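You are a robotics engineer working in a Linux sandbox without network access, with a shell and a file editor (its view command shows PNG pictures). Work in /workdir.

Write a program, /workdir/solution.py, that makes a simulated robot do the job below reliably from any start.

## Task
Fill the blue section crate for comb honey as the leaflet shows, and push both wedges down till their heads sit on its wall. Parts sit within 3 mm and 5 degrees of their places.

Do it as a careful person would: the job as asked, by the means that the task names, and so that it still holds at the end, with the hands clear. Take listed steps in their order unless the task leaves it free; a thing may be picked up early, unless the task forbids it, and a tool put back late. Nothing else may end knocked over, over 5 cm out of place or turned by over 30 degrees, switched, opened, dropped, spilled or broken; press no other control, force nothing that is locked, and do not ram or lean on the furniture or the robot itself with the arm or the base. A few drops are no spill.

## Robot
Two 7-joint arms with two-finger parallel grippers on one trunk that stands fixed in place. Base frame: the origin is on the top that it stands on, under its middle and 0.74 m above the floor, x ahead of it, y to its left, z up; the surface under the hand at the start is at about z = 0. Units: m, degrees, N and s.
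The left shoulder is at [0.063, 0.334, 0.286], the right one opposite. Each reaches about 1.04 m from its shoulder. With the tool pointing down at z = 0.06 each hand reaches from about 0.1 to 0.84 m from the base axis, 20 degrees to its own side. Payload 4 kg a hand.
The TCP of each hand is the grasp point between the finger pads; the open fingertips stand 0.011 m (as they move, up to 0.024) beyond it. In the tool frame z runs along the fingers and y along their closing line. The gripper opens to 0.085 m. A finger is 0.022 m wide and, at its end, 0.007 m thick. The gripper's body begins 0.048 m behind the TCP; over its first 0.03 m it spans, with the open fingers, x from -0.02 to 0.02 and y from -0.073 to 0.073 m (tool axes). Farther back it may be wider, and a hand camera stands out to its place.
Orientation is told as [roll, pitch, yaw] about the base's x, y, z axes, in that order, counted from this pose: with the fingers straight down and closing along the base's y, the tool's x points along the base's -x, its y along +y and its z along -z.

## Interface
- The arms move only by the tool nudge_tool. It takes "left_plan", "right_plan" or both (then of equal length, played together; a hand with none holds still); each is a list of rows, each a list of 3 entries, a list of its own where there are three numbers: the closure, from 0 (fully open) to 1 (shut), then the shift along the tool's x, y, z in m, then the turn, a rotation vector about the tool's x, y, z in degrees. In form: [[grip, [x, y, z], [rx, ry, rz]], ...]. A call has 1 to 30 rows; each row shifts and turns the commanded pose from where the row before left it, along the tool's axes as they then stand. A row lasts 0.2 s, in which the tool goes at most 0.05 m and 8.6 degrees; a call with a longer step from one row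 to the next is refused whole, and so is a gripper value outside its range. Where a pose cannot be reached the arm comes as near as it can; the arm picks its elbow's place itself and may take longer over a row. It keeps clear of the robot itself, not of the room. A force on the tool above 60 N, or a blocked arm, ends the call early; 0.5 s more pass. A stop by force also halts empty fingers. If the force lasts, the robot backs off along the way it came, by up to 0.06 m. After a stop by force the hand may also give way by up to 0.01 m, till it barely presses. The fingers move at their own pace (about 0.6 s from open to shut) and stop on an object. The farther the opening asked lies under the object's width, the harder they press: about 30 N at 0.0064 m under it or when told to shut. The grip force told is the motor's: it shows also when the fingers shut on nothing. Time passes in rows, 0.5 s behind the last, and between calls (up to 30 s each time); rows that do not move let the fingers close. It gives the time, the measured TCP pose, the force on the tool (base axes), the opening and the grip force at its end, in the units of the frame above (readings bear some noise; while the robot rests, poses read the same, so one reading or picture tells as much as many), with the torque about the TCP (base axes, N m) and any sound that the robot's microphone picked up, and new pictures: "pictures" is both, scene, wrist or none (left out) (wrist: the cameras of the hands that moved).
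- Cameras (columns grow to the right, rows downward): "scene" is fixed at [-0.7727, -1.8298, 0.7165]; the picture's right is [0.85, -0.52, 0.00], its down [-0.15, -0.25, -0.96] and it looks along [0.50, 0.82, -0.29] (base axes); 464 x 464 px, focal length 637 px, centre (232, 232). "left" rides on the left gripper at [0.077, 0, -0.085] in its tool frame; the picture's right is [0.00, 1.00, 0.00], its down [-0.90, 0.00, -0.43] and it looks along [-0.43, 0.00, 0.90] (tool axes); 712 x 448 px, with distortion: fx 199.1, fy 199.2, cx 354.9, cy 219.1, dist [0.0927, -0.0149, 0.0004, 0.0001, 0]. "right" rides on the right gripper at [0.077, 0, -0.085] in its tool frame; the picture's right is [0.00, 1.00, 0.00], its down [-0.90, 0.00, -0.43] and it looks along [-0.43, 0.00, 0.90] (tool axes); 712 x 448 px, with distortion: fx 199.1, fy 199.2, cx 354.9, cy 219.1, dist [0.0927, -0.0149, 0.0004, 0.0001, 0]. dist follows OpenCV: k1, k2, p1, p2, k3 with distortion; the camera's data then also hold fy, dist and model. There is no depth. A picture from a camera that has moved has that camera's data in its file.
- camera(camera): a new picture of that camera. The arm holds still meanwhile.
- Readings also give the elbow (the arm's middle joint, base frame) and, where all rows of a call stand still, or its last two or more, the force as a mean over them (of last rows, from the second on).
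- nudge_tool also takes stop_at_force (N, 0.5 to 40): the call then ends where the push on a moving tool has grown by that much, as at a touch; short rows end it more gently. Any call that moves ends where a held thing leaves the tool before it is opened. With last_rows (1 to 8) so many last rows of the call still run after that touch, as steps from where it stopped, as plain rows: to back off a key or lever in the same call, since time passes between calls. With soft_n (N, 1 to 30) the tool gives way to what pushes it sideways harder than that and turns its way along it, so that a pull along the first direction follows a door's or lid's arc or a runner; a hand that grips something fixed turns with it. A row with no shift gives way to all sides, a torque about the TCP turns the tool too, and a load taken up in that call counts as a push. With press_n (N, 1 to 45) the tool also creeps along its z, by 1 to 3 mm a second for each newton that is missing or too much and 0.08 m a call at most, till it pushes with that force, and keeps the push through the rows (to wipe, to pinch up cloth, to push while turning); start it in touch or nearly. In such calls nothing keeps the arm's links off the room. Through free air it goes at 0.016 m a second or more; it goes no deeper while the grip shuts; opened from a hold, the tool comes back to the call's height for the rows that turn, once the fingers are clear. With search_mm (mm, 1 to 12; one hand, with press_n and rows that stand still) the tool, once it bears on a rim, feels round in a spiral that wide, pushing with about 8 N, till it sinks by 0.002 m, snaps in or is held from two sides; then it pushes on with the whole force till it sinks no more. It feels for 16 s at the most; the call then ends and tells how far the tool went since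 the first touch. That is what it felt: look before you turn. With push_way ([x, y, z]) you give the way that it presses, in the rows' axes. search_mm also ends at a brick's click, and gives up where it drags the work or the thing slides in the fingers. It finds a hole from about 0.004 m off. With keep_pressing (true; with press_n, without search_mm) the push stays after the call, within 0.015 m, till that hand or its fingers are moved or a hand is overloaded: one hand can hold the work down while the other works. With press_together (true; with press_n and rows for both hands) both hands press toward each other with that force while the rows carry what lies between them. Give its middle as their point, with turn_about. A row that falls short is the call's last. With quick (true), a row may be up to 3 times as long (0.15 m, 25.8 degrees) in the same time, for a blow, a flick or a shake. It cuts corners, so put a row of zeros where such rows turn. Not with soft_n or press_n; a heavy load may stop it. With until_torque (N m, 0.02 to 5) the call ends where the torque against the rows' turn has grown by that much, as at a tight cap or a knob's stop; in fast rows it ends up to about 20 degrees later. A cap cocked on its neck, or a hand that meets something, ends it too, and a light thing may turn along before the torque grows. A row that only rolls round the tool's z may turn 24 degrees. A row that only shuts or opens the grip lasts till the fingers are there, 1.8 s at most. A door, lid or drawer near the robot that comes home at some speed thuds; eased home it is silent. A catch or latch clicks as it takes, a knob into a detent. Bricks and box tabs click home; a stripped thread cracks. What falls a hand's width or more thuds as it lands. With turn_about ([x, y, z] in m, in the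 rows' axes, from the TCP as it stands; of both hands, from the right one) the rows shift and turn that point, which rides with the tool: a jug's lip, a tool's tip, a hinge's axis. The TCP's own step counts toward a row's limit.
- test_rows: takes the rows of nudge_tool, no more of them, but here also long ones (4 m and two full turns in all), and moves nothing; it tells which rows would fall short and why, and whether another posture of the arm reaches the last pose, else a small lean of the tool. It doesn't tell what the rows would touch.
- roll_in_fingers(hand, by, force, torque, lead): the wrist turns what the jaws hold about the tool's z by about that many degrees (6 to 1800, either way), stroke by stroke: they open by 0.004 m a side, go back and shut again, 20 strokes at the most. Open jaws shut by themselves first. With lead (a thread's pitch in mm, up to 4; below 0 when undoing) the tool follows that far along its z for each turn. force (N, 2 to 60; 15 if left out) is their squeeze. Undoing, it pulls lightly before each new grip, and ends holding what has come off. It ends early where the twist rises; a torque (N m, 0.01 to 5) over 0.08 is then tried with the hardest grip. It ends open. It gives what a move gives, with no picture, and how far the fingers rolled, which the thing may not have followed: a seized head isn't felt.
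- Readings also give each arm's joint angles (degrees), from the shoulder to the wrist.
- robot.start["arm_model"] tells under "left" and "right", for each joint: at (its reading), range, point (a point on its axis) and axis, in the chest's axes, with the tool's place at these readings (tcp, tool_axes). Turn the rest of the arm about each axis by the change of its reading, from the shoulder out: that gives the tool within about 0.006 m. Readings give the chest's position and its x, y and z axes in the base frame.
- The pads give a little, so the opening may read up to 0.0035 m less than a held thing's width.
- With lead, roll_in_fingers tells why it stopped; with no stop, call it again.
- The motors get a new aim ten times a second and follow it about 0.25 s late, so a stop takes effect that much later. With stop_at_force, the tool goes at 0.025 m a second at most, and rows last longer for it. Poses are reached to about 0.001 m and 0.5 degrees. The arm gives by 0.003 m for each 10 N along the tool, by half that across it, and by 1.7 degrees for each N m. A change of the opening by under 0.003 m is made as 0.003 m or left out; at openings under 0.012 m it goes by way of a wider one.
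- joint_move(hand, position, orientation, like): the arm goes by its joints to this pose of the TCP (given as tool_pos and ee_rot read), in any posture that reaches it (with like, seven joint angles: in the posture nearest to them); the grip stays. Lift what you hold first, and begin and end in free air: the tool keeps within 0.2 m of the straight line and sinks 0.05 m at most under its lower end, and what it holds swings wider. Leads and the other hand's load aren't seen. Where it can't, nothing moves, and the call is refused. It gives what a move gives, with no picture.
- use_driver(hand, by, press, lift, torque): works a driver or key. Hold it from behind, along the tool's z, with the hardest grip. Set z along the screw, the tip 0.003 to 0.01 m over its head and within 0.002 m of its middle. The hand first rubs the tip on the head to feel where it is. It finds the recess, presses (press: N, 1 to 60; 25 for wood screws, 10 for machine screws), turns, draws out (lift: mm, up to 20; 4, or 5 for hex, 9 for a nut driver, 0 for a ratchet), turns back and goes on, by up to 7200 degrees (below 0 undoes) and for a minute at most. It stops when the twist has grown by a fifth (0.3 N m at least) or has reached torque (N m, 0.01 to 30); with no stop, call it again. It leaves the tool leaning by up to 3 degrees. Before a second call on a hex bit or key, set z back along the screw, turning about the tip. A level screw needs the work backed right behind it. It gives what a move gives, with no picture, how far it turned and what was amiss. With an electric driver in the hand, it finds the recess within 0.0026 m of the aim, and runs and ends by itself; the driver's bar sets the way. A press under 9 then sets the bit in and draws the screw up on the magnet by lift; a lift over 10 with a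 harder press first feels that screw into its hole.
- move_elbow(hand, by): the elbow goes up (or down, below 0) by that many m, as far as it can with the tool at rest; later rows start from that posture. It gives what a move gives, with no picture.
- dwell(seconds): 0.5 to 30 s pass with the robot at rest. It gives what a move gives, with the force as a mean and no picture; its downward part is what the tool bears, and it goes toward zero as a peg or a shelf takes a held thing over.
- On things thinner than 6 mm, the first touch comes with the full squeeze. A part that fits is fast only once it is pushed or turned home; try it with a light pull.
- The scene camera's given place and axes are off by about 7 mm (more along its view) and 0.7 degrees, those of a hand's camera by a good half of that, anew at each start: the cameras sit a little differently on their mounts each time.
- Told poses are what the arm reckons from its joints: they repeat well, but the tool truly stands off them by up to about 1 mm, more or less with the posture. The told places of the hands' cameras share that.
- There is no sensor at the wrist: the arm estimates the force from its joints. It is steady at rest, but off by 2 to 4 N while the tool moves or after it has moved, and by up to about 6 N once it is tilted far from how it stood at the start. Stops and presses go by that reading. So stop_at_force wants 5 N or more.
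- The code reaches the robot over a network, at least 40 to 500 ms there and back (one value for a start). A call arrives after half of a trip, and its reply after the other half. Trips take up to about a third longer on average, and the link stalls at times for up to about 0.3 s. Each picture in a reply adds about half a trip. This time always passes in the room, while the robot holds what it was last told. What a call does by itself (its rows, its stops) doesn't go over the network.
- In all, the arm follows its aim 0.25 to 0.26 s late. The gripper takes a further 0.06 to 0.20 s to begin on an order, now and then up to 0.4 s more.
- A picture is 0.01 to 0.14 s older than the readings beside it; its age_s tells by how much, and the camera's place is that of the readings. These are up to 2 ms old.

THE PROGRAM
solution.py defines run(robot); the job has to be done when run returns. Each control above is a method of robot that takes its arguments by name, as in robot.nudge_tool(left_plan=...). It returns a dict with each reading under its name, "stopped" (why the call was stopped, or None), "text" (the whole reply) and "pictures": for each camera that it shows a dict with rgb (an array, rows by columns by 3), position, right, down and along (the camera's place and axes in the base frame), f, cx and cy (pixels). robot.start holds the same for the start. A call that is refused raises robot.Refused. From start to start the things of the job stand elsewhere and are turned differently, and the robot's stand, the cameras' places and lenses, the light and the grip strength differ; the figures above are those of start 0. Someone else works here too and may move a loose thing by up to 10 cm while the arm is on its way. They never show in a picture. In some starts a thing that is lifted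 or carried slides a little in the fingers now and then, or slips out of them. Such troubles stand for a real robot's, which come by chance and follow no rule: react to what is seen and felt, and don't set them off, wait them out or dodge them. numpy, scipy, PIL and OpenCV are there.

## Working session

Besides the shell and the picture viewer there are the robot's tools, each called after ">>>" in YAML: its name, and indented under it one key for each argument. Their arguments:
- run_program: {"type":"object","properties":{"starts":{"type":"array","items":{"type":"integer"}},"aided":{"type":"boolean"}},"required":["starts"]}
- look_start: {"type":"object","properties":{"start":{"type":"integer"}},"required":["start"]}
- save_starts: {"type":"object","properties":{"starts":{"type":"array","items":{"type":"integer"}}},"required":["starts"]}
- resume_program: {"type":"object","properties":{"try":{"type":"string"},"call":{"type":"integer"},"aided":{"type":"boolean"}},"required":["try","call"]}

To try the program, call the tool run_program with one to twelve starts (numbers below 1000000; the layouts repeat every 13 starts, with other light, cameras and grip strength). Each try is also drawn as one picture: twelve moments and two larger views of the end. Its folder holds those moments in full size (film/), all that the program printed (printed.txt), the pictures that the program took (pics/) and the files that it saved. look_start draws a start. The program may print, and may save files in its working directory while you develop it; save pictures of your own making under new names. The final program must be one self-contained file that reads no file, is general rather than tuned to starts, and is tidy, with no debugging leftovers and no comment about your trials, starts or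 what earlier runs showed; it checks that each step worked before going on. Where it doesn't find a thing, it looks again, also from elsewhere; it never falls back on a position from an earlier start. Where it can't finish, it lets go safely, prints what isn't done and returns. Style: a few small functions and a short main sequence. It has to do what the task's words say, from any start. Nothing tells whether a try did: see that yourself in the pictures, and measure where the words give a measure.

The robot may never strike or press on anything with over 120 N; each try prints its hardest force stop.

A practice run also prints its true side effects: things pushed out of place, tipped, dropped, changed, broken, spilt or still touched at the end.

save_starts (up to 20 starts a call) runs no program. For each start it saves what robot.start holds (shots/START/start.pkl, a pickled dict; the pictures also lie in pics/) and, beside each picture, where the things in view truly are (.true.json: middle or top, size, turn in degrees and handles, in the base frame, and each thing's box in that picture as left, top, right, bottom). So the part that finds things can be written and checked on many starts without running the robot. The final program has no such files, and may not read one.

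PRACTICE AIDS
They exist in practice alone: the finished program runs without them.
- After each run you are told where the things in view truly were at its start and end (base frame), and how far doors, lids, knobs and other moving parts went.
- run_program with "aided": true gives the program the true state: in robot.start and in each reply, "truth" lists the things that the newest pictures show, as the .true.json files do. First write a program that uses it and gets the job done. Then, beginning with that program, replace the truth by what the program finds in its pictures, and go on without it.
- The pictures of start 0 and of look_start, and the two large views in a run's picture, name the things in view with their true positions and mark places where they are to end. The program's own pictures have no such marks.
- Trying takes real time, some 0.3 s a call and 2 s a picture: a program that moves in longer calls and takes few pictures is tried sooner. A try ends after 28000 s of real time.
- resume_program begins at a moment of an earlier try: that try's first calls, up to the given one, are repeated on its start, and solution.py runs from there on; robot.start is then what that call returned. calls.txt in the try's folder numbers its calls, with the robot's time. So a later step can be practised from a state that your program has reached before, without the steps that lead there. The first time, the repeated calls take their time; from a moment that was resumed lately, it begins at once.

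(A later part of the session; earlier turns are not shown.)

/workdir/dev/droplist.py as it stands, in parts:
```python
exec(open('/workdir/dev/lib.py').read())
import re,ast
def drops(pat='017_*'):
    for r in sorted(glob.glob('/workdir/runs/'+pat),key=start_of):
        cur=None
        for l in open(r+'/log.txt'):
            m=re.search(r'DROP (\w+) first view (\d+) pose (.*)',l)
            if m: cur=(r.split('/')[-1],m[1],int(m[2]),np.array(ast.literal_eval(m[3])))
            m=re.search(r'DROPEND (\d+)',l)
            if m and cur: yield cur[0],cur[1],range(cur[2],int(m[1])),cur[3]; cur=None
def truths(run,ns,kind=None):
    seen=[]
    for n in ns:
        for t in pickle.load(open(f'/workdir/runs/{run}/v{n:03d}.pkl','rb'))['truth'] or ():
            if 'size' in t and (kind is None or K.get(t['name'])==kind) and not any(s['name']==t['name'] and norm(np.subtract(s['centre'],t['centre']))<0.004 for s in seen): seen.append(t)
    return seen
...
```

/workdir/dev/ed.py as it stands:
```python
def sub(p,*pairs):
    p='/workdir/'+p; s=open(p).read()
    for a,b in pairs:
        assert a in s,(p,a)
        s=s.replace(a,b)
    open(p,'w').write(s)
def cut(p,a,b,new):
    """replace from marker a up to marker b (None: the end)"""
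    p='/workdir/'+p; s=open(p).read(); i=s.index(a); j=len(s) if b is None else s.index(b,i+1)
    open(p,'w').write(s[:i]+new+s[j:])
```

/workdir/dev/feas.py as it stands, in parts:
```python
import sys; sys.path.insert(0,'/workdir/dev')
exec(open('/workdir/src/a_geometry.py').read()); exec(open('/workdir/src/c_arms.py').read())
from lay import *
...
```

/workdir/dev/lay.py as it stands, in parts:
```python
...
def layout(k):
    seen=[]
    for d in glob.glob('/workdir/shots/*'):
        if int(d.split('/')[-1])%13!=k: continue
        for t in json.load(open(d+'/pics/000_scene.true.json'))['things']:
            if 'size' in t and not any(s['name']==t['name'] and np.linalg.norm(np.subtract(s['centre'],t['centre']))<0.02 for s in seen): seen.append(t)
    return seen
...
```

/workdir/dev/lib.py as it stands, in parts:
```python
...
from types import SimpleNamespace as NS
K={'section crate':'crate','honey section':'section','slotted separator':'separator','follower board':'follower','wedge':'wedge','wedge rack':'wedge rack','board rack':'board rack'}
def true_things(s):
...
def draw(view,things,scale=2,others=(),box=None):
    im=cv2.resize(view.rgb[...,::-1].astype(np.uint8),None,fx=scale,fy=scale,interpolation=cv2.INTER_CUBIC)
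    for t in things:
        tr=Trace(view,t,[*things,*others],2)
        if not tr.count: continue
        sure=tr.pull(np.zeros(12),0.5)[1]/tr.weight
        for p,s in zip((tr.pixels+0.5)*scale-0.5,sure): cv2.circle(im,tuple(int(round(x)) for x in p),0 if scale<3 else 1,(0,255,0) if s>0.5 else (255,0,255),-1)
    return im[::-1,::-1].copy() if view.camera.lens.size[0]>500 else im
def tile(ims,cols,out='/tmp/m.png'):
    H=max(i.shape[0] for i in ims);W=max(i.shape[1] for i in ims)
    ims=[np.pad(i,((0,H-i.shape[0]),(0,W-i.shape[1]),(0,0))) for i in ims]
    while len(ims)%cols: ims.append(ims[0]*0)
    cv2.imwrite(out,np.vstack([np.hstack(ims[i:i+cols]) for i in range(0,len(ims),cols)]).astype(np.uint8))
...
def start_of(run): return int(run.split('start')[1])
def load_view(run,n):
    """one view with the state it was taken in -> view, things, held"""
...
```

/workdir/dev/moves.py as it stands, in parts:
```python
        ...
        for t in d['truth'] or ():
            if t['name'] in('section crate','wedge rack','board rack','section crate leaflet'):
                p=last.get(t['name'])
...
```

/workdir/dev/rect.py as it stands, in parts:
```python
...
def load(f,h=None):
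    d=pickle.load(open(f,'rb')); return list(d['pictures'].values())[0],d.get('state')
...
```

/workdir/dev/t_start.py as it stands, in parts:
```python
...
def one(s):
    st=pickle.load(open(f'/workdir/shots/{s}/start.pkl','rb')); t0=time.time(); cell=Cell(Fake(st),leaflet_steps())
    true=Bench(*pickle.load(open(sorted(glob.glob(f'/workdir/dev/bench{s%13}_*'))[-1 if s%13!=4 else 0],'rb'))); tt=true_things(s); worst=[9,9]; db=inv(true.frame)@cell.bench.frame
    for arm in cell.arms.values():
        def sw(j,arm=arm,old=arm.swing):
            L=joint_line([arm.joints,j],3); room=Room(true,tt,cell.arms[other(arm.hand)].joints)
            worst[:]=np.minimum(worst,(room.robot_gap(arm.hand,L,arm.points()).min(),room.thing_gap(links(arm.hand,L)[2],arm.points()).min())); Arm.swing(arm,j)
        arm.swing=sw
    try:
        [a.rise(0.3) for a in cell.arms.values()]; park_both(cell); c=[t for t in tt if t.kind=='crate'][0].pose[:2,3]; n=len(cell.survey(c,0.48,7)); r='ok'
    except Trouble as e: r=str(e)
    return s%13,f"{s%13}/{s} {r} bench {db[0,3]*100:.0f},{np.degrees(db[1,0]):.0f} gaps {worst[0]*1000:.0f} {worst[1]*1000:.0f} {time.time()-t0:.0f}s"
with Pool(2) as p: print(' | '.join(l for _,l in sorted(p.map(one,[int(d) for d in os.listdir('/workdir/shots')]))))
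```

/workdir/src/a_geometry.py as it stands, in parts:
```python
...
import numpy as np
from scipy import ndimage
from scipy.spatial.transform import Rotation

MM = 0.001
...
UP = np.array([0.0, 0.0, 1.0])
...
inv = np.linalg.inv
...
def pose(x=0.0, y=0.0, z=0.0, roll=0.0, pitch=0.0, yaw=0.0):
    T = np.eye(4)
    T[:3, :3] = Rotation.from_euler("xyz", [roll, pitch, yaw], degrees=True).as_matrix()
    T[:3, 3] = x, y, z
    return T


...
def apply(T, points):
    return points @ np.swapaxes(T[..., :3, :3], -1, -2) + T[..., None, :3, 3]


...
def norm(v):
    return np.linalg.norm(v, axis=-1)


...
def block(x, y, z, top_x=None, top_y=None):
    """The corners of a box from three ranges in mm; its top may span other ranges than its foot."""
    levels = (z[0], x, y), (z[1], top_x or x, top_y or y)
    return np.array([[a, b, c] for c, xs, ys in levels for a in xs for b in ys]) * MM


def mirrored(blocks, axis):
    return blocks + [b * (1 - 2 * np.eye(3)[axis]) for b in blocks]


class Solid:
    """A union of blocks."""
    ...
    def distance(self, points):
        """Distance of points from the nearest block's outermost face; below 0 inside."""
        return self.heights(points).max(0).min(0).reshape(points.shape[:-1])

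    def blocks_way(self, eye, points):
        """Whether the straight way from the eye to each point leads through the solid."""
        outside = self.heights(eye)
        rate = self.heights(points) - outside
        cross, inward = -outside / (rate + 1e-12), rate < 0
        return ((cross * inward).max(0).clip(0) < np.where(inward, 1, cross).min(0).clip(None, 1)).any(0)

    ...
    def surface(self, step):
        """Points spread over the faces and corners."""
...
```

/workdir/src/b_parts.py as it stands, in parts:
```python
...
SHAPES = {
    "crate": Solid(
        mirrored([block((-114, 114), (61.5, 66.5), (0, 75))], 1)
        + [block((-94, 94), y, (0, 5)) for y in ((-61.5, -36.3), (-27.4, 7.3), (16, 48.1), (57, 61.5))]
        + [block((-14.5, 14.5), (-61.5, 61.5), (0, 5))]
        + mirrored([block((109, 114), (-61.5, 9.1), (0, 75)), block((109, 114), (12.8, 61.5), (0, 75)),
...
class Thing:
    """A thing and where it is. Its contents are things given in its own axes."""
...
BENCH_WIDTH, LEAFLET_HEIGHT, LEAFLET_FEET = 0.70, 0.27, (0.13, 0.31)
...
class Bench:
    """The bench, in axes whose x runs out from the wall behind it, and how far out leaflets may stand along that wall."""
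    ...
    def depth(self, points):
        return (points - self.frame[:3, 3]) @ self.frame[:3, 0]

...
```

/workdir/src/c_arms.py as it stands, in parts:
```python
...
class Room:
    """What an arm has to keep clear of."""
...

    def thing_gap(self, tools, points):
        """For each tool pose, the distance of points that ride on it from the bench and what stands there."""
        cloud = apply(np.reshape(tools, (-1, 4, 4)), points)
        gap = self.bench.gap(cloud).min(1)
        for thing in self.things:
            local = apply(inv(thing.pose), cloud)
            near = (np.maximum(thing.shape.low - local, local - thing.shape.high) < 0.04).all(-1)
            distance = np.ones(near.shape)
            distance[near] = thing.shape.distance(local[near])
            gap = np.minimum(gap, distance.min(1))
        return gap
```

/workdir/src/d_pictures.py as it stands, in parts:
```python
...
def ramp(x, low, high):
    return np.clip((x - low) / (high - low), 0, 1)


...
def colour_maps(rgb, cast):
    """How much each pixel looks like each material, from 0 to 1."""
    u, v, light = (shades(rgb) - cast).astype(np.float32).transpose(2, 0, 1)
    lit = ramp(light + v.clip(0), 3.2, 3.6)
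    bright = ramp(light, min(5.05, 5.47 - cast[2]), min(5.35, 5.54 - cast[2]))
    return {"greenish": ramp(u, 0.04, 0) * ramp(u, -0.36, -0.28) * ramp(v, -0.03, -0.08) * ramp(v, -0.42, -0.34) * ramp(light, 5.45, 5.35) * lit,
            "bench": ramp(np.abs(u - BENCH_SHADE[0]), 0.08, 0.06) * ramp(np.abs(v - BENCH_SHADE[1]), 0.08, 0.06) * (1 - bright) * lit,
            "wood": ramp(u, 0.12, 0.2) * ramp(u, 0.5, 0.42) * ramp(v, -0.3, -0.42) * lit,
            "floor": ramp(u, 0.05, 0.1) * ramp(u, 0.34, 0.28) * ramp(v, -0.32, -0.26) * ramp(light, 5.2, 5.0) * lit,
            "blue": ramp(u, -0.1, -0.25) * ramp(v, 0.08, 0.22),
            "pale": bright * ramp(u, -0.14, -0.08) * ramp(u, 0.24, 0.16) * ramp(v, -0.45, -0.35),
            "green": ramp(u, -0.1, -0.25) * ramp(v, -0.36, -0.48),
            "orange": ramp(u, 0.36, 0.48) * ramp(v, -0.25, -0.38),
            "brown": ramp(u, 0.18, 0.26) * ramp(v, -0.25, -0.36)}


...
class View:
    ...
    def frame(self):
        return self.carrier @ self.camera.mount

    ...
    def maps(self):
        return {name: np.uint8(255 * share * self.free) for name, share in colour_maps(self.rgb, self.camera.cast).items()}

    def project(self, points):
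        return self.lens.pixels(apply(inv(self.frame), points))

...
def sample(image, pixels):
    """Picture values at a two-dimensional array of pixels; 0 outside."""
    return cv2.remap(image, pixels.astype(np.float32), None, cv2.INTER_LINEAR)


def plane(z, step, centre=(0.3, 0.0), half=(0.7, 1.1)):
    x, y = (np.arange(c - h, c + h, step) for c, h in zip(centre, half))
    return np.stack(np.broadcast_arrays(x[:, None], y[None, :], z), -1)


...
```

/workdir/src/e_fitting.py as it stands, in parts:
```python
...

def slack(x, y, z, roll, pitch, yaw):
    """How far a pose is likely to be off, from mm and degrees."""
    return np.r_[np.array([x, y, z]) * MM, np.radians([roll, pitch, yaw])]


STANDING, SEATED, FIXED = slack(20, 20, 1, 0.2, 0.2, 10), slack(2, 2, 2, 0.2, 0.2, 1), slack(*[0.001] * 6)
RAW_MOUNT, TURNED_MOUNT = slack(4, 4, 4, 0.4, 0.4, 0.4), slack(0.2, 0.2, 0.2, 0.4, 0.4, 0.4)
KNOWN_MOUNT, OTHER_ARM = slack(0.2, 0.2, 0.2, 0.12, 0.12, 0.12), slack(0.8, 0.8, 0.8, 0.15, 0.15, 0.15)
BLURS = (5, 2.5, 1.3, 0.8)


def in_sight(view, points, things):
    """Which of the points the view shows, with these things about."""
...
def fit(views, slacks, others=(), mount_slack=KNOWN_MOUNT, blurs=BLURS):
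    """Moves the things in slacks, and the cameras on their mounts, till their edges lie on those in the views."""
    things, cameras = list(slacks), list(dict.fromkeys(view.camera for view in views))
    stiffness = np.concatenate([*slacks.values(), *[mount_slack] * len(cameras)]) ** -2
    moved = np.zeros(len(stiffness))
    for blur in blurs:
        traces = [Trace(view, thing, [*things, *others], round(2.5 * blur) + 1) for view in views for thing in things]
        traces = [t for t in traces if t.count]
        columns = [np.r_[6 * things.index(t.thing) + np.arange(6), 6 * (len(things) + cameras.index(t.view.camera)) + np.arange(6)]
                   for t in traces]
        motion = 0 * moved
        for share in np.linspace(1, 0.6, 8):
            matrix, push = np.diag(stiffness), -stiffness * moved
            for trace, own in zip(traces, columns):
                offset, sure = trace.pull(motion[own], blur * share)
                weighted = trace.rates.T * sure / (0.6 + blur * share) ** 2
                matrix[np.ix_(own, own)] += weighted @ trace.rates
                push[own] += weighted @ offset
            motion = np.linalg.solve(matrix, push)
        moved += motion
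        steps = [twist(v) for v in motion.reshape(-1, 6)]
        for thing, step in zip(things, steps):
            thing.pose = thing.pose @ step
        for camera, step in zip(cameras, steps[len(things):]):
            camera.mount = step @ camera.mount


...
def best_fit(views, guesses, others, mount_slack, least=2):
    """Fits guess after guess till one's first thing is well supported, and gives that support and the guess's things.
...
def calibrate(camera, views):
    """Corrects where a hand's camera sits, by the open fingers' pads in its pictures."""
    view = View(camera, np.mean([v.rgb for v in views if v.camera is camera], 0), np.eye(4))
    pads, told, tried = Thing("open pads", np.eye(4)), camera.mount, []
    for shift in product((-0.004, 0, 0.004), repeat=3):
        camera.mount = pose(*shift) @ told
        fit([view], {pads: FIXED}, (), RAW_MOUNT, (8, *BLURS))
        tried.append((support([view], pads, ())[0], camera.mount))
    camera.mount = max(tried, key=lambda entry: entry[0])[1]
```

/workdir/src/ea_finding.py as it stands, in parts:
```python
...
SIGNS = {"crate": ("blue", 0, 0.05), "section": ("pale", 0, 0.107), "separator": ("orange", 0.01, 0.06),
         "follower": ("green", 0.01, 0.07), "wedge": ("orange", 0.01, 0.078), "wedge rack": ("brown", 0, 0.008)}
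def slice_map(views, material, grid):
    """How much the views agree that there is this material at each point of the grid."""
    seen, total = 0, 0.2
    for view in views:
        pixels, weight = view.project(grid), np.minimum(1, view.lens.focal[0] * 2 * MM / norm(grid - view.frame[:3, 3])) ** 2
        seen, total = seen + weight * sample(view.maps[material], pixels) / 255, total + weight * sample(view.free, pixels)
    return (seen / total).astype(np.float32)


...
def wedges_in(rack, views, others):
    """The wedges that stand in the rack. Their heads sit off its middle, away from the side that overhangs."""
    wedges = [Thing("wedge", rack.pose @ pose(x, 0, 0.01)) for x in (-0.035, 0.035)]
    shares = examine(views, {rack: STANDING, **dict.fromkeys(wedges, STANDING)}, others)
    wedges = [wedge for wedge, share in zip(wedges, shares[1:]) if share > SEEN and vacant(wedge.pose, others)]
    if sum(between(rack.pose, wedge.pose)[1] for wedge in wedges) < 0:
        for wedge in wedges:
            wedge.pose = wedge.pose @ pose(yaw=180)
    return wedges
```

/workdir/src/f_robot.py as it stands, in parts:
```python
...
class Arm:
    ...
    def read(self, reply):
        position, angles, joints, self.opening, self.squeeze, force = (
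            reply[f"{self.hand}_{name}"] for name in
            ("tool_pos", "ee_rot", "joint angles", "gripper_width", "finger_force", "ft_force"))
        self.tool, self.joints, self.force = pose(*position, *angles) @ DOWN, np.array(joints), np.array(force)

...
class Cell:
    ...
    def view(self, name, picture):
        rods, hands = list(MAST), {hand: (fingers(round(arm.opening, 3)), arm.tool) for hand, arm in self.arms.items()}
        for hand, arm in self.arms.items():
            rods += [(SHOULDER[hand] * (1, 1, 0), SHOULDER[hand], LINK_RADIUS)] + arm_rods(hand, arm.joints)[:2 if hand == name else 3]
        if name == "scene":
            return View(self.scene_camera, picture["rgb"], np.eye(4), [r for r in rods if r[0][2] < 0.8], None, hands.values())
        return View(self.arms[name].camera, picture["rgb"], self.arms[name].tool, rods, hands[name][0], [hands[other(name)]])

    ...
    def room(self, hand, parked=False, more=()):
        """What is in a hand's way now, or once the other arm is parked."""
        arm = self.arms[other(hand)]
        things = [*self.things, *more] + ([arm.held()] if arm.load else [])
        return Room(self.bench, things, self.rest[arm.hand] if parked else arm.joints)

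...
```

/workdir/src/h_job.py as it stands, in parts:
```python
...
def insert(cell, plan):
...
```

View /tmp/m.png

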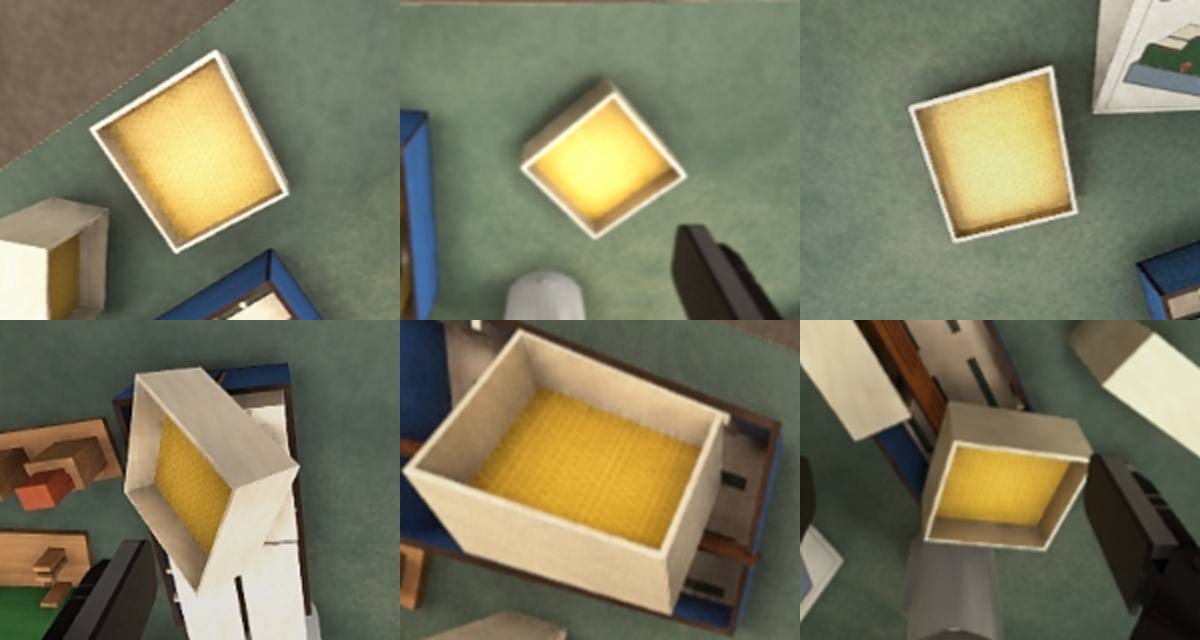

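```bash
cd /workdir && cp -r src src_before_recovery && cat > /tmp/e1.py <<'E'
import sys; sys.path.insert(0,'/workdir/dev')
from ed import *
sub('src/a_geometry.py',("from scipy import ndimage\n","from scipy import ndimage\nfrom scipy.linalg import block_diag\n"))
sub('src/b_parts.py',('''    "open pads"''','''    "board rack": Solid([block((-80, 80), (-50, 50), (0, 10))] + mirrored(
        [block((42, 58), (y, y + 6), (10, 42)) for y in (-33.5, -22.5, 13, 31)], 0)),
    "open pads"'''))
cut('src/c_arms.py','    def thing_gap',None,'''    def gap(self, cloud):
        """Distance of points from the bench and what stands there."""
        gap = self.bench.gap(cloud)
        for thing in self.things:
            local = apply(inv(thing.pose), cloud)
            near = (np.maximum(thing.shape.low - local, local - thing.shape.high) < 0.04).all(-1)
            gap[near] = np.minimum(gap[near], thing.shape.distance(local[near]))
        return gap

    def thing_gap(self, tools, points):
        """That distance for each tool pose, of points that ride on it."""
        return self.gap(apply(np.reshape(tools, (-1, 4, 4)), points)).min(1)
''')
sub('src/d_pictures.py',('''    return {"greenish"''','''    pale = bright * ramp(u, -0.14, -0.08) * ramp(u, 0.24, 0.16) * ramp(v, -0.45, -0.35)
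    return {"greenish"'''),
('''            "pale": bright * ramp(u, -0.14, -0.08) * ramp(u, 0.24, 0.16) * ramp(v, -0.45, -0.35),
''','''            "pale": pale,
            "cream": np.maximum(pale, ramp(u + 0.1 * bright, 0.01, 0.07) * ramp(u + 0.2 * v, 0.25, 0.17) * ramp(v, -0.08, -0.15) * lit),
'''))
cut('src/e_fitting.py','def slack','STANDING,','''def slack(x, y, z, roll, pitch, yaw):
    """How far a pose is likely to be off, from mm and degrees, as the stiffness that holds it."""
    return np.diag(np.r_[np.array([x, y, z]) * MM, np.radians([roll, pitch, yaw])] ** -2)


def seen_from(T, stiffness):
    """A slack in the axes of a pose."""
    axes = block_diag(T[:3, :3], T[:3, :3])
    return axes.T @ stiffness @ axes


''')
sub('src/e_fitting.py',("np.concatenate([*slacks.values(), *[mount_slack] * len(cameras)]) ** -2","block_diag(*slacks.values(), *[mount_slack] * len(cameras))"),
("np.diag(stiffness), -stiffness * moved","stiffness.copy(), -stiffness @ moved"),
("STANDING, SEATED, FIXED = slack(20, 20, 1, 0.2, 0.2, 10), slack(2, 2, 2, 0.2, 0.2, 1), slack(*[0.001] * 6)",
 "STANDING, FALLEN = slack(20, 20, 1, 0.2, 0.2, 10), slack(10, 10, 10, 8, 8, 8)\nSEATED, FIXED = slack(2, 2, 2, 0.2, 0.2, 1), slack(*[0.001] * 6)"))
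open('/workdir/src/ea_finding.py','a').write('''

def tumbles(views, kind, room, centre, radius):
    """Poses, however turned, at which the colours suggest a part. Random ones climb towards them, and the worse drop out."""
    shape, random, step = SHAPES[kind], np.random.default_rng(0), 0.005
    material, origin = "cream" if kind == "section" else SIGNS[kind][0], np.r_[np.subtract(centre, radius), -step]
    grids = (plane(z, step, centre, (radius, radius)) for z in np.arange(-step, 0.22, step))
    field, gap = np.transpose([(slice_map(views, material, grid), room.gap(grid)) for grid in grids], (1, 2, 3, 0)).astype(np.float32)
    field *= gap > -0.001
    cloud = random.uniform(shape.low - 0.015, shape.high + 0.015, (30000, 3))
    inner, outer = shape.surface(0.008), cloud[np.abs(shape.distance(cloud) - 0.011) < 0.004]
    points = np.vstack([random.choice(inner, 200), random.choice(outer, 200)]) - shape.middle
    weights = np.repeat([1, -0.5], 200) / 200

    def worth(poses):
        return ndimage.map_coordinates(field, np.moveaxis(apply(poses, points) - origin, -1, 0) / step, order=1) @ weights

    chance = field.ravel().astype(float) ** 4 + 1e-12
    poses = np.tile(np.eye(4), (1600, 1, 1))
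    poses[:, :3, :3] = Rotation.from_quat(random.normal(size=(len(poses), 4))).as_matrix()
    poses[:, :3, 3] = origin + step * np.transpose(np.unravel_index(random.choice(len(chance), len(poses), p=chance / chance.sum()), field.shape))
    scores = worth(poses)
    for reach in (0.02, 0.012, 0.007, 0.004, 0.002):
        for _ in range(round(20000 / len(poses) ** 0.5 / 40)):
            moves, size = poses.copy(), reach * random.random((len(poses), 1))
            moves[:, :3, 3] += size * random.normal(size=(len(poses), 3))
            moves[:, :3, :3] @= Rotation.from_rotvec(2 * size / shape.radius * random.normal(size=(len(poses), 3))).as_matrix()
            new = worth(moves)
            poses[new > scores], scores = moves[new > scores], np.maximum(new, scores)
        better = np.argsort(-scores)[:len(poses) // 2]
        poses, scores = poses[better], scores[better]
    poses = poses @ pose(*-shape.middle)
    while len(poses):
        yield poses[0], scores[0]
        keep = shape.distance(apply(inv(poses[0]) @ poses, shape.corners.reshape(-1, 3))).max(1) > 0.015
        poses, scores = poses[keep], scores[keep]
''')
E
python /tmp/e1.py && cat > dev/t_fall.py <<'E'
exec(open('/workdir/dev/droplist.py').read())
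import time
def cases():
    for run,kind,ns,T in drops():
        before=truths(run,range(3,ns[0]),kind); mid=Thing(kind,T).middle
        new=[t for t in truths(run,ns,kind) if not any(norm(np.subtract(s['centre'],t['centre']))<0.004 for s in before)]
        if not any(t['centre'][2]>0 for t in new): continue
        vs=[load_view(run,n) for n in ns]; cams={}
        for v,_,_ in vs: v.camera=cams.setdefault(v.name,v.camera)
        th=vs[0][1]; views=[v[0] for v in vs]
        i=min((i for i,t in enumerate(th) if t.kind==kind),key=lambda i:1,default=None)
        L=layout(start_of(run)%13); sep,fol=[np.array(next(t for t in L if t['name']==k)['centre']) for k in('slotted separator','follower board')]
        d=fol-sep; th.append(Thing('board rack',pose(*(fol+sep)[:2]/2,yaw=np.degrees(np.arctan2(-d[0],d[1])))))
        alltrue=truths(run,ns,kind)
        th=[t for t in th if t.kind!=kind or any(norm(t.middle-s['centre'])<0.006 for s in alltrue)]
        yield run,kind,ns,mid,views,th,Bench(*views[0].d['bench']),new,alltrue
if sys.argv[0].endswith('t_fall.py'):
  for run,kind,ns,mid,views,th,bench,new,alltrue in islice(cases(),int(sys.argv[1]),None,int(sys.argv[2])):
    t0=time.time(); c=list(islice(tumbles(views,kind,Room(bench,th,None),mid[:2],0.35),4))
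    print(run[9:],kind[:3],ns[0],f'{time.time()-t0:.0f}s',' | '.join(f"{s:.2f} d{min(norm(Thing(kind,T).middle-t['centre']) for t in alltrue)*1000:.0f}" for T,s in c),flush=True)
E
export OMP_NUM_THREADS=1; (python dev/t_fall.py 0 2 > /tmp/f0.txt 2>&1 & python dev/t_fall.py 1 2 > /tmp/f1.txt 2>&1; wait); cat /tmp/f0.txt /tmp/f1.txt | sort -k1,1n -k3,3n
```

```text
2 sep 14 3s 0.58 d9 | 0.57 d6 | 0.55 d10 | 0.55 d7
2 sec 24 4s 0.64 d155 | 0.63 d166 | 0.61 d170 | 0.61 d175
2 sec 34 3s 0.59 d10 | 0.59 d7 | 0.59 d6 | 0.58 d233
2 sec 44 3s 0.64 d282 | 0.63 d287 | 0.63 d3 | 0.62 d312
2 sec 54 3s 0.65 d3 | 0.62 d316 | 0.61 d342 | 0.61 d209
2 fol 64 3s 0.42 d16 | 0.41 d33 | 0.41 d24 | 0.41 d34
2 wed 74 3s 0.73 d7
2 wed 84 3s 0.66 d148 | 0.64 d146
4 sep 14 3s 0.51 d18 | 0.49 d20 | 0.46 d20 | 0.46 d15
4 sec 34 4s 0.69 d218 | 0.64 d212 | 0.63 d139 | 0.62 d221
4 sec 44 3s 0.65 d206 | 0.64 d187 | 0.62 d168 | 0.62 d185
4 sec 54 4s 0.64 d2 | 0.61 d2 | 0.60 d250 | 0.58 d238
4 fol 64 3s 0.62 d4 | 0.60 d9 | 0.60 d24 | 0.58 d10
4 wed 74 3s 0.61 d3 | 0.57 d13 | 0.56 d31 | 0.55 d26
4 wed 84 3s 0.68 d3 | 0.62 d107
5 sep 14 3s 0.50 d6 | 0.49 d4 | 0.49 d12 | 0.48 d8
5 sec 24 4s 0.67 d2 | 0.62 d6 | 0.62 d3 | 0.62 d6
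5 sec 34 3s 0.66 d2 | 0.61 d8 | 0.59 d4 | 0.58 d7
5 sec 54 3s 0.64 d2 | 0.61 d1 | 0.59 d279 | 0.58 d318
5 fol 64 3s 0.67 d5 | 0.61 d58 | 0.61 d9 | 0.61 d61
5 wed 74 3s 0.77 d8 | 0.77 d18 | 0.75 d9 | 0.75 d23
5 wed 84 3s 0.76 d8 | 0.75 d17 | 0.73 d23
6 sep 14 3s 0.72 d2 | 0.70 d8 | 0.68 d9 | 0.66 d9
6 sec 24 4s 0.62 d3 | 0.61 d5 | 0.61 d5 | 0.59 d22
6 sec 34 3s 0.61 d4 | 0.59 d7 | 0.59 d3 | 0.59 d68
6 sec 44 3s 0.68 d2 | 0.62 d4 | 0.62 d2 | 0.61 d4
6 sec 54 3s 0.63 d408 | 0.62 d3 | 0.61 d4 | 0.61 d9
6 fol 64 3s 0.63 d10 | 0.61 d16 | 0.60 d20 | 0.60 d25
6 wed 74 3s 0.71 d161 | 0.69 d160 | 0.68 d165 | 0.68 d122
6 wed 84 3s 0.75 d24 | 0.73 d38 | 0.72 d151 | 0.72 d137
8 sec 46 4s 0.61 d165 | 0.61 d113 | 0.61 d119 | 0.61 d114
8 sec 56 3s 0.64 d307 | 0.64 d3 | 0.62 d295 | 0.61 d189
8 sec 66 3s 0.63 d3 | 0.63 d344 | 0.63 d376 | 0.61 d373
8 wed 78 3s 0.51 d2 | 0.49 d129 | 0.48 d8 | 0.48 d10
8 wed 88 3s 0.72 d226 | 0.70 d227 | 0.70 d217 | 0.70 d217
9 sec 78 4s 0.65 d328 | 0.63 d303 | 0.61 d326 | 0.60 d348
9 fol 88 3s 0.62 d4 | 0.60 d9 | 0.59 d4 | 0.59 d27
9 wed 98 3s 0.63 d3 | 0.59 d18 | 0.59 d10
9 wed 108 3s 0.66 d1 | 0.62 d4
10 sec 78 3s 0.64 d313 | 0.64 d257 | 0.62 d229 | 0.61 d254
10 fol 88 3s 0.66 d4 | 0.64 d44 | 0.62 d41 | 0.61 d61
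10 wed 98 3s 0.64 d137 | 0.64 d142 | 0.62 d118 | 0.62 d116
11 sep 14 3s 0.34 d244 | 0.33 d217 | 0.32 d235 | 0.32 d209
11 sec 24 3s 0.63 d465 | 0.63 d2 | 0.60 d236 | 0.60 d469
11 sec 34 3s 0.61 d201 | 0.59 d440 | 0.59 d432 | 0.58 d6
11 fol 56 3s 0.58 d5 | 0.53 d65 | 0.53 d54 | 0.52 d67
11 wed 67 3s 0.64 d5 | 0.62 d15
13 sec 46 3s 0.65 d6 | 0.63 d2 | 0.60 d9 | 0.59 d336
13 sec 56 3s 0.65 d4 | 0.62 d7 | 0.61 d6 | 0.60 d358
13 sec 66 3s 0.70 d1 | 0.64 d9 | 0.62 d6 | 0.61 d4
13 fol 76 3s 0.64 d26 | 0.63 d4 | 0.63 d20 | 0.62 d12
```

```bash
cd /workdir && cat > /tmp/e1.py <<'E'
import sys; sys.path.insert(0,'/workdir/dev')
from ed import *
sub('src/ea_finding.py',('''def tumbles(''','''def plain_bench(view, room):
    """Which pixels should show the bare bench."""
    eye, rays = view.frame[:3, 3], view.lens.rays @ view.frame[:3, :3].T
    ends = eye - eye[2] * rays / np.minimum(rays[..., 2:], -0.01)
    plain = (room.bench.gap(ends + MM * UP) > 0) & (room.bench.depth(ends) < BENCH_WIDTH)
    for thing in room.things:
        plain[plain] = ~thing.shape.blocks_way(apply(inv(thing.pose), eye[None])[0], apply(inv(thing.pose), ends[plain]))
    return cv2.resize(plain.astype(np.float32), view.lens.size)


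def tumbles('''),
('''    grids = (plane''','''    for view in views:
        view.maps["strange"] = view.maps[material] * (W0 + (1-W0) * plain_bench(view, room)) - W1 * view.maps["bench"].astype(np.float32)
    grids = (plane'''),
("(slice_map(views, material, grid), room","(slice_map(views, \"strange\", grid), room"),
("    field *= gap > -0.001\n","    field[gap < -0.001] = -0.5\n"),
("    weights = np.repeat([1, -0.5], 200) / 200\n",""),
("        return ndimage.map_coordinates(field, np.moveaxis(apply(poses, points) - origin, -1, 0) / step, order=1) @ weights\n",
"        seen = ndimage.map_coordinates(field, np.moveaxis(apply(poses, points) - origin, -1, 0) / step, order=1, cval=-0.5)\n        return seen[:, :200].mean(1) - W2 * seen[:, 200:].clip(0).mean(1)\n"),
("field.ravel().astype","field.ravel().clip(0).astype"),("** 4 + 1e-12","** 2 + 1e-12"),
)
E
python /tmp/e1.py && cat > dev/t_fall2.py <<'E'
exec(open('/workdir/dev/t_fall.py').read())
for run,kind,ns,mid,views,th,bench,new,alltrue in islice(cases(),int(sys.argv[1]),None,2):
    out=[]
    for W0,W1,W2 in eval(sys.argv[2]):
        c=list(islice(tumbles(views,kind,Room(bench,th,None),mid[:2],0.3),8))
        d=[min(norm(Thing(kind,T).middle-t['centre']) for t in alltrue)*1000 for T,s in c]; k=next((i for i,x in enumerate(d) if x<15),-1)
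        out.append(f"{c[0][1]:.2f} d{d[0]:3.0f} r{k:2d}")
    print(run[9:],kind[:3],ns[0],' | '.join(out),flush=True)
E
export OMP_NUM_THREADS=1; A="[(0.3,1,0.5),(0.5,2,0.5),(0.1,1,0.5),(0.5,2,0.8)]"; (python dev/t_fall2.py 0 $A > /tmp/f0.txt 2>&1 & python dev/t_fall2.py 1 $A > /tmp/f1.txt 2>&1; wait); cat /tmp/f0.txt /tmp/f1.txt | sort -k1,1n -k3,3n | grep -v "r 0 |.*r 0 |.*r 0 |.*r 0"; cat /tmp/f?.txt | wc -l
```

```text
2 sec 34 0.46 d 19 r 2 | 0.49 d 18 r 1 | 0.45 d 21 r 2 | 0.38 d  9 r 0
4 sep 14 0.51 d 20 r 5 | 0.51 d 19 r 3 | 0.50 d 21 r-1 | 0.43 d 21 r 4
4 sec 34 0.23 d 28 r 1 | 0.34 d 10 r 0 | 0.14 d 26 r 7 | 0.25 d  6 r 0
4 fol 64 0.58 d 35 r 5 | 0.55 d  7 r 0 | 0.58 d 35 r-1 | 0.45 d  3 r 0
5 sec 54 0.45 d 34 r-1 | 0.37 d  1 r 0 | 0.46 d 33 r-1 | 0.31 d  3 r 0
5 fol 64 0.49 d 71 r 6 | 0.51 d 96 r-1 | 0.48 d 81 r-1 | 0.45 d  3 r 0
5 wed 74 0.74 d 21 r 1 | 0.77 d 20 r 1 | 0.73 d 20 r 2 | 0.72 d 17 r 1
5 wed 84 0.77 d  9 r 0 | 0.77 d 20 r 1 | 0.77 d  8 r 0 | 0.73 d 21 r 1
6 sep 14 0.68 d  6 r 0 | 0.69 d 28 r 1 | 0.68 d 28 r 1 | 0.61 d  7 r 0
6 fol 64 0.52 d 36 r-1 | 0.52 d 32 r 2 | 0.50 d 34 r-1 | 0.42 d 35 r 5
6 wed 74 0.73 d116 r-1 | 0.73 d111 r-1 | 0.73 d115 r-1 | 0.65 d116 r-1
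6 wed 84 0.77 d 26 r-1 | 0.78 d 29 r-1 | 0.77 d 27 r-1 | 0.68 d 27 r-1
8 sec 46 0.44 d  3 r 0 | 0.50 d  2 r 0 | 0.43 d 18 r-1 | 0.39 d  8 r 0
9 sec 78 0.28 d  2 r 0 | 0.36 d  8 r 0 | 0.20 d 11 r 0 | 0.28 d289 r 1
9 fol 88 0.41 d 18 r 7 | 0.47 d  3 r 0 | 0.40 d 73 r-1 | 0.37 d  2 r 0
9 wed 98 0.52 d 20 r 1 | 0.55 d 18 r 1 | 0.50 d 19 r 1 | 0.52 d 20 r 1
10 fol 88 0.65 d 44 r-1 | 0.65 d 44 r-1 | 0.64 d 45 r-1 | 0.56 d 45 r-1
10 wed 98 0.20 d117 r-1 | 0.32 d119 r-1 | 0.09 d118 r-1 | 0.28 d139 r-1
11 sep 14 0.03 d 15 r 0 | 0.04 d 19 r 1 | 0.02 d 36 r 3 | 0.02 d 21 r 2
11 fol 56 0.48 d 41 r 1 | 0.48 d 11 r 0 | 0.47 d 46 r 2 | 0.39 d  6 r 0
13 sec 56 0.38 d 30 r-1 | 0.37 d  4 r 0 | 0.36 d 21 r-1 | 0.31 d  4 r 0
13 fol 76 0.55 d  4 r 0 | 0.58 d  2 r 0 | 0.54 d 24 r 1 | 0.47 d  4 r 0
51
```

```bash
cd /workdir && cat > /tmp/e1.py <<'E'
import sys; sys.path.insert(0,'/workdir/dev')
from ed import *
sub('src/d_pictures.py',('''            "cream": np.maximum(pale, ramp(u + 0.1 * bright, 0.01, 0.07) * ramp(u + 0.2 * v, 0.25, 0.17) * ramp(v, -0.08, -0.15) * lit),
''','''            "warm": np.maximum(pale, ramp(u + 0.1 * bright, 0.01, 0.07) * ramp(v, -0.08, -0.15) * lit),
'''))
cut('src/ea_finding.py','def tumbles',None,'''def tumbles(views, kind, room, centre, radius):
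    """Poses, however turned, at which the colours suggest a fallen part. Random ones climb towards them; the worse drop out."""
    shape, random, step = SHAPES[kind], np.random.default_rng(0), 0.005
    material, origin = "warm" if kind in ("section", "separator") else SIGNS[kind][0], np.r_[np.subtract(centre, radius), -step]
    for view in views:
        view.maps["odd"] = view.maps[material] * (W0 + (1 - W0) * plain_bench(view, room)) - W1 * np.float32(view.maps["bench"])
    grids = (plane(z, step, centre, (radius, radius)) for z in np.arange(-step, 0.22, step))
    field = np.dstack([np.where(room.gap(grid) > -MM, slice_map(views, "odd", grid), -0.5) for grid in grids])
    cloud = random.uniform(shape.low - 0.015, shape.high + 0.015, (30000, 3))
    inner, outer = (random.choice(points, 200) for points in (shape.surface(0.008), cloud[np.abs(shape.distance(cloud) - 0.011) < 0.004]))
    points = np.vstack([inner, outer]) - inner.mean(0)
    chance = field.ravel().clip(1e-6).astype(float) ** 3
    poses, scores = np.tile(np.eye(4), (1600, 1, 1)), np.full(1600, -np.inf)
    poses[:, :3, :3] = Rotation.from_quat(random.normal(size=(1600, 4))).as_matrix()
    poses[:, :3, 3] = origin + step * np.transpose(np.unravel_index(random.choice(len(chance), 1600, p=chance / chance.sum()), field.shape))
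    for reach, rounds in (0.02, 12), (0.012, 18), (0.008, 30), (0.005, 40), (0.003, 40):
        for _ in range(rounds):
            moves, size = poses.copy(), reach * random.random((len(poses), 1))
            moves[:, :3, 3] += size * random.normal(size=(len(poses), 3))
            moves[:, :3, :3] @= Rotation.from_rotvec(2 * size / shape.radius * random.normal(size=(len(poses), 3))).as_matrix()
            seen = ndimage.map_coordinates(field, np.moveaxis(apply(moves, points) - origin, -1, 0) / step, order=1, cval=-0.5)
            new = seen[:, :200].mean(1) - W2 * seen[:, 200:].clip(0).mean(1)
            poses[new > scores], scores = moves[new > scores], np.maximum(new, scores)
        better = np.argsort(-scores)[:len(poses) // 2]
        poses, scores = poses[better], scores[better]
    poses = poses @ pose(*-inner.mean(0))
    while len(poses):
        yield poses[0]
        poses = poses[shape.distance(apply(inv(poses[0]) @ poses, shape.corners.reshape(-1, 3))).max(1) > 0.015]


def lookalikes(kind, T):
    """Poses that fill nearly the same space as a part's."""
    middle = pose(z={"follower": 0.0425}.get(kind, SHAPES[kind].middle[2]))
    turns = product((0,) if kind == "section" else (0, 180), (0, 90, 180, 270) if kind == "wedge" else (0,))
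    return [T @ middle @ pose(roll=roll, yaw=yaw) @ inv(middle) for roll, yaw in turns]


def find_fallen(views, kind, room, centre, radius):
    """A part that lies round a centre in any way, if the views show one."""
    tried = []
    for guess in islice(tumbles(views, kind, room, centre, radius), 6):
        for blurs in (8, *BLURS), BLURS[1:]:
            guesses = [({Thing(kind, T): FALLEN}, blurs) for T in lookalikes(kind, guess)]
            tried.append(best_fit(views, guesses, room.things, KNOWN_MOUNT, len(guesses)))
            guess = tried[-1][1].pose
        if max(share for share, _ in tried) > 0.65:
            break
    return max(tried, key=lambda entry: entry[0])+(len(tried)//2,)
''')
E
python /tmp/e1.py && cat > dev/t_fall2.py <<'E'
exec(open('/workdir/dev/t_fall.py').read())
W0,W1,W2=0.6,2,0.8
res={}
for run,kind,ns,mid,views,th,bench,new,alltrue in islice(cases(),int(sys.argv[1]),None,2):
    t0=time.time(); s,t,k=find_fallen(views,kind,Room(bench,th,None),mid[:2],0.3)
    tr=min(alltrue,key=lambda x:norm(t.middle-x['centre']))
    res[run,ns[0]]=t.pose
    print(run[9:],kind[:3],ns[0],f"{time.time()-t0:.0f}s s{s:.2f} k{k} d{norm(t.middle-tr['centre'])*1000:.0f} tilt {np.degrees(np.arccos(t.pose[2,2].clip(-1,1))):.0f}/{tr['tilt']} low {apply(t.pose,t.shape.corners.reshape(-1,3))[:,2].min()*1000:.1f}",flush=True)
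pickle.dump(res,open(f'/tmp/fall{sys.argv[1]}.pkl','wb'))
E
export OMP_NUM_THREADS=1; (timeout 570 python dev/t_fall2.py 0 > /tmp/f0.txt 2>&1 & timeout 570 python dev/t_fall2.py 1 > /tmp/f1.txt 2>&1; wait); cat /tmp/f0.txt /tmp/f1.txt | sort -k1,1n -k3,3n | paste - - | column -t -s$'\t'
```

```text
bash: column: command not found
```

```bash
cat /tmp/f0.txt /tmp/f1.txt | sort -k1,1n -k3,3n | paste -d'|' - -
```

```text
2 sep 14 7s s0.34 k6 d92 tilt 86/30 low 12.5|2 sec 24 3s s0.73 k1 d1 tilt 90/0 low -0.5
2 sec 34 4s s0.67 k1 d1 tilt 90/0 low -1.2|2 sec 44 3s s0.76 k1 d1 tilt 180/0 low -0.5
2 sec 54 3s s0.76 k1 d1 tilt 0/0 low -0.8|2 fol 64 3s s0.79 k1 d1 tilt 0/0 low 74.8
2 wed 74 4s s0.73 k1 d1 tilt 90/90 low 0.2|2 wed 84 4s s0.71 k1 d1 tilt 90/90 low 0.1
4 sep 14 5s s0.82 k2 d1 tilt 57/57 low 0.6|4 sec 34 4s s0.48 k6 d167 tilt 4/90 low -23.5
4 sec 44 3s s0.83 k1 d1 tilt 90/90 low 0.3|4 sec 54 3s s0.81 k1 d1 tilt 90/90 low 0.2
4 fol 64 3s s0.81 k1 d2 tilt 69/69 low 1.8|4 wed 74 4s s0.80 k1 d2 tilt 91/90 low 0.9
4 wed 84 4s s0.76 k1 d2 tilt 85/85 low 2.8|5 sep 14 6s s0.29 k6 d257 tilt 166/0 low 13.1
5 sec 24 4s s0.81 k1 d1 tilt 90/90 low -1.0|5 sec 34 3s s0.80 k1 d0 tilt 90/90 low -0.4
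5 sec 54 4s s0.65 k1 d1 tilt 0/90 low 4.3|5 fol 64 3s s0.82 k1 d1 tilt 90/90 low -0.4
5 wed 74 5s s0.79 k2 d1 tilt 108/108 low -0.1|5 wed 84 5s s0.81 k2 d1 tilt 108/108 low -1.3
6 sep 14 4s s0.84 k1 d0 tilt 87/87 low 0.2|6 sec 24 4s s0.80 k1 d1 tilt 90/0 low -0.8
6 sec 34 3s s0.76 k1 d1 tilt 90/0 low -1.0|6 sec 44 2s s0.83 k1 d1 tilt 90/90 low -0.9
6 sec 54 3s s0.77 k1 d1 tilt 180/90 low -1.0|6 fol 64 5s s0.83 k6 d0 tilt 48/48 low 0.1
6 wed 74 9s s0.48 k6 d134 tilt 86/0 low -5.9|6 wed 84 9s s0.61 k6 d139 tilt 83/93 low -5.4
8 sec 46 3s s0.84 k1 d2 tilt 98/96 low 66.0|8 sec 56 3s s0.79 k1 d1 tilt 64/64 low 12.3
8 sec 66 3s s0.82 k1 d1 tilt 91/89 low -1.4|8 wed 78 4s s0.72 k1 d0 tilt 90/90 low -0.4
8 wed 88 4s s0.77 k1 d1 tilt 90/90 low -0.8|9 sec 78 4s s0.74 k5 d1 tilt 105/48 low 53.8
9 fol 88 3s s0.82 k1 d0 tilt 67/67 low 17.4|9 wed 98 4s s0.74 k2 d1 tilt 101/100 low 2.8
9 wed 108 4s s0.80 k1 d1 tilt 90/90 low -0.2|10 sec 78 3s s0.77 k1 d0 tilt 90/90 low -0.4
10 fol 88 5s s0.27 k6 d69 tilt 19/59 low 11.9|10 wed 98 5s s0.67 k2 d135 tilt 109/90 low 24.6
11 sep 14 7s s0.24 k6 d296 tilt 16/90 low -51.3|11 sec 24 3s s0.75 k1 d1 tilt 0/0 low -0.3
11 sec 34 3s s0.79 k1 d0 tilt 90/0 low -0.3|11 fol 56 3s s0.79 k1 d1 tilt 90/90 low 0.2
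11 wed 67 4s s0.72 k1 d1 tilt 90/90 low 0.0|13 sec 46 3s s0.70 k1 d0 tilt 0/0 low -0.1
13 sec 56 3s s0.79 k1 d1 tilt 90/0 low -0.1|13 sec 66 3s s0.81 k1 d0 tilt 90/90 low -0.1
13 fol 76 3s s0.81 k1 d1 tilt 90/90 low 0.6|
```

```bash
cd /workdir && export OMP_NUM_THREADS=1 && cat > /tmp/see.py <<'E'
exec(open('/workdir/dev/t_fall.py').read())
res={**pickle.load(open('/tmp/fall0.pkl','rb')),**pickle.load(open('/tmp/fall1.pkl','rb'))}
want=[('017_start'+a.split(':')[0],int(a.split(':')[1])) for a in sys.argv[1:]]
ims=[]
for run,kind,ns,mid,views,th,bench,new,alltrue in cases():
    if (run,ns[0]) not in want: continue
    c=np.array(new[0]['centre']); t=Thing(kind,res[run,ns[0]]); m=(c+t.middle)/2 if norm(c-t.middle)<0.15 else c
    v=max(views,key=lambda v:sample(v.free,v.project(m+0.09*np.vstack([np.eye(3),-np.eye(3)]))[None]).mean()**4/norm(m-v.frame[:3,3]))
    im=draw(v,[t],2,th)[::-1,::-1].copy(); p=v.project(np.array([m,c]))*2; cv2.circle(im,tuple(p[1].astype(int).tolist()),5,(0,0,255),2)
    im=cv2.getRectSubPix(im,(440,360),(float(p[0,0]),float(p[0,1]))); cv2.putText(im,f'{run[9:]}:{ns[0]}',(3,14),0,0.5,(255,255,255),1); ims.append(im)
tile(ims,3)
E
python /tmp/see.py 2:14 4:34 6:84 10:88 10:98 11:14
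```

```text
(no output)
```

View /tmp/m.png

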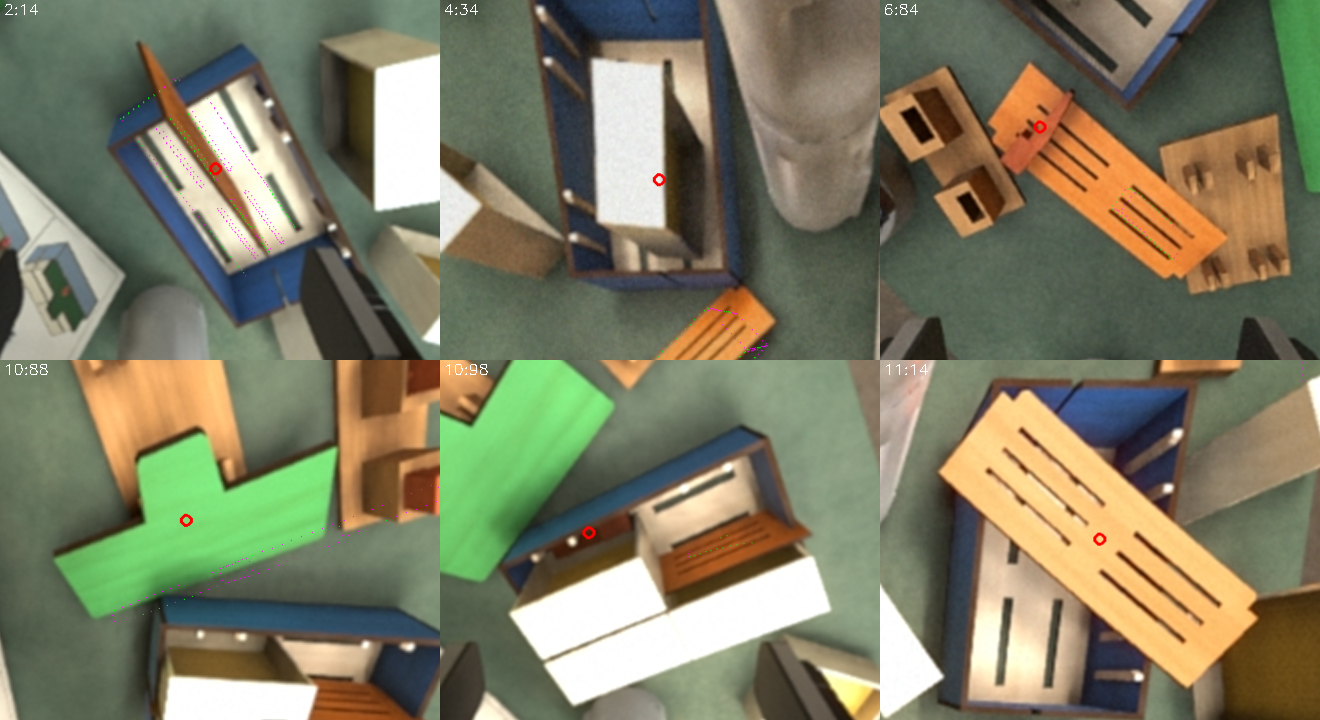

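```bash
cd /workdir && cat > /tmp/e1.py <<'E'
import sys; sys.path.insert(0,'/workdir/dev')
from ed import *
sub('src/d_pictures.py',('''"warm": np.maximum(pale, ramp(u + 0.1 * bright, 0.01, 0.07) * ramp(v, -0.08, -0.15) * lit),''',
'''"cream": np.maximum(pale, ramp(u + 0.1 * bright, 0.01, 0.07) * ramp(u + 0.2 * v, 0.25, 0.17) * ramp(v, -0.08, -0.15) * lit),'''))
sub('src/ea_finding.py',('''"warm" if kind in ("section", "separator") else SIGNS[kind][0]''','''{"section": "cream", "separator": "brown"}.get(kind, SIGNS[kind][0])'''),
("in tried) > 0.65:\n            break\n    return max","in tried) > 0.7:\n            break\n    return max"))
E
python /tmp/e1.py && cat > dev/t_fall2.py <<'E'
exec(open('/workdir/dev/t_fall.py').read())
res={}
for run,kind,ns,mid,views,th,bench,new,alltrue in islice(cases(),int(sys.argv[1]),None,2):
    out=[]; bad=False
    for W0,W1,W2 in eval(sys.argv[2]):
        t0=time.time(); s,t,k=find_fallen(views,kind,Room(bench,th,None),mid[:2],0.3)
        tr=min(alltrue,key=lambda x:norm(t.middle-x['centre']))
        res[run,ns[0]]=t.pose; d=norm(t.middle-tr['centre'])*1000; bad|=d>3 or k>2
        out.append(f"s{s:.2f} k{k} d{d:3.0f}")
    if bad: print(run[9:],kind[:3],ns[0],' | '.join(out),flush=True)
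pickle.dump(res,open(f'/tmp/fall{sys.argv[1]}.pkl','wb'))
E
export OMP_NUM_THREADS=1; A="[(0.6,2,0.8),(0.8,2,0.8),(0.7,1,1.0),(0.8,1,0.6)]"; (timeout 575 python dev/t_fall2.py 0 $A > /tmp/f0.txt 2>&1 & timeout 575 python dev/t_fall2.py 1 $A > /tmp/f1.txt 2>&1; wait); cat /tmp/f0.txt /tmp/f1.txt | sort -k1,1n -k3,3n; ls -la /tmp/fall?.pkl
```

```text
2 sec 34 s0.67 k6 d  1 | s0.67 k6 d  1 | s0.68 k6 d  1 | s0.68 k6 d  1
5 sep 14 s0.72 k3 d  1 | s0.72 k2 d  1 | s0.72 k4 d  1 | s0.72 k1 d  1
5 sec 54 s0.79 k1 d  1 | s0.14 k6 d165 | s0.79 k5 d  1 | s0.13 k6 d283
6 fol 64 s0.83 k6 d  0 | s0.83 k1 d  0 | s0.83 k4 d  0 | s0.83 k1 d  0
6 wed 74 s0.48 k6 d134 | s0.47 k6 d125 | s0.49 k6 d120 | s0.49 k6 d135
6 wed 84 s0.61 k6 d139 | s0.61 k6 d139 | s0.60 k6 d139 | s0.52 k6 d 62
9 sec 78 s0.75 k4 d  1 | s0.75 k4 d  1 | s0.30 k6 d314 | s0.74 k2 d  1
10 fol 88 s0.27 k6 d 69 | s0.25 k6 d 64 | s0.27 k6 d 69 | s0.81 k3 d  2
10 wed 98 s0.67 k6 d135 | s0.66 k6 d123 | s0.72 k3 d132 | s0.71 k1 d132
11 sep 14 s0.79 k2 d  1 | s0.79 k1 d  1 | s0.79 k5 d  1 | s0.79 k4 d  1
13 sec 46 s0.70 k2 d  0 | s0.80 k2 d  1 | s0.70 k3 d  0 | s0.70 k4 d  0
-rw-r--r-- 1 agent agent 4730 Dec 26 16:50 /tmp/fall0.pkl
-rw-r--r-- 1 agent agent 4553 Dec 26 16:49 /tmp/fall1.pkl
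```

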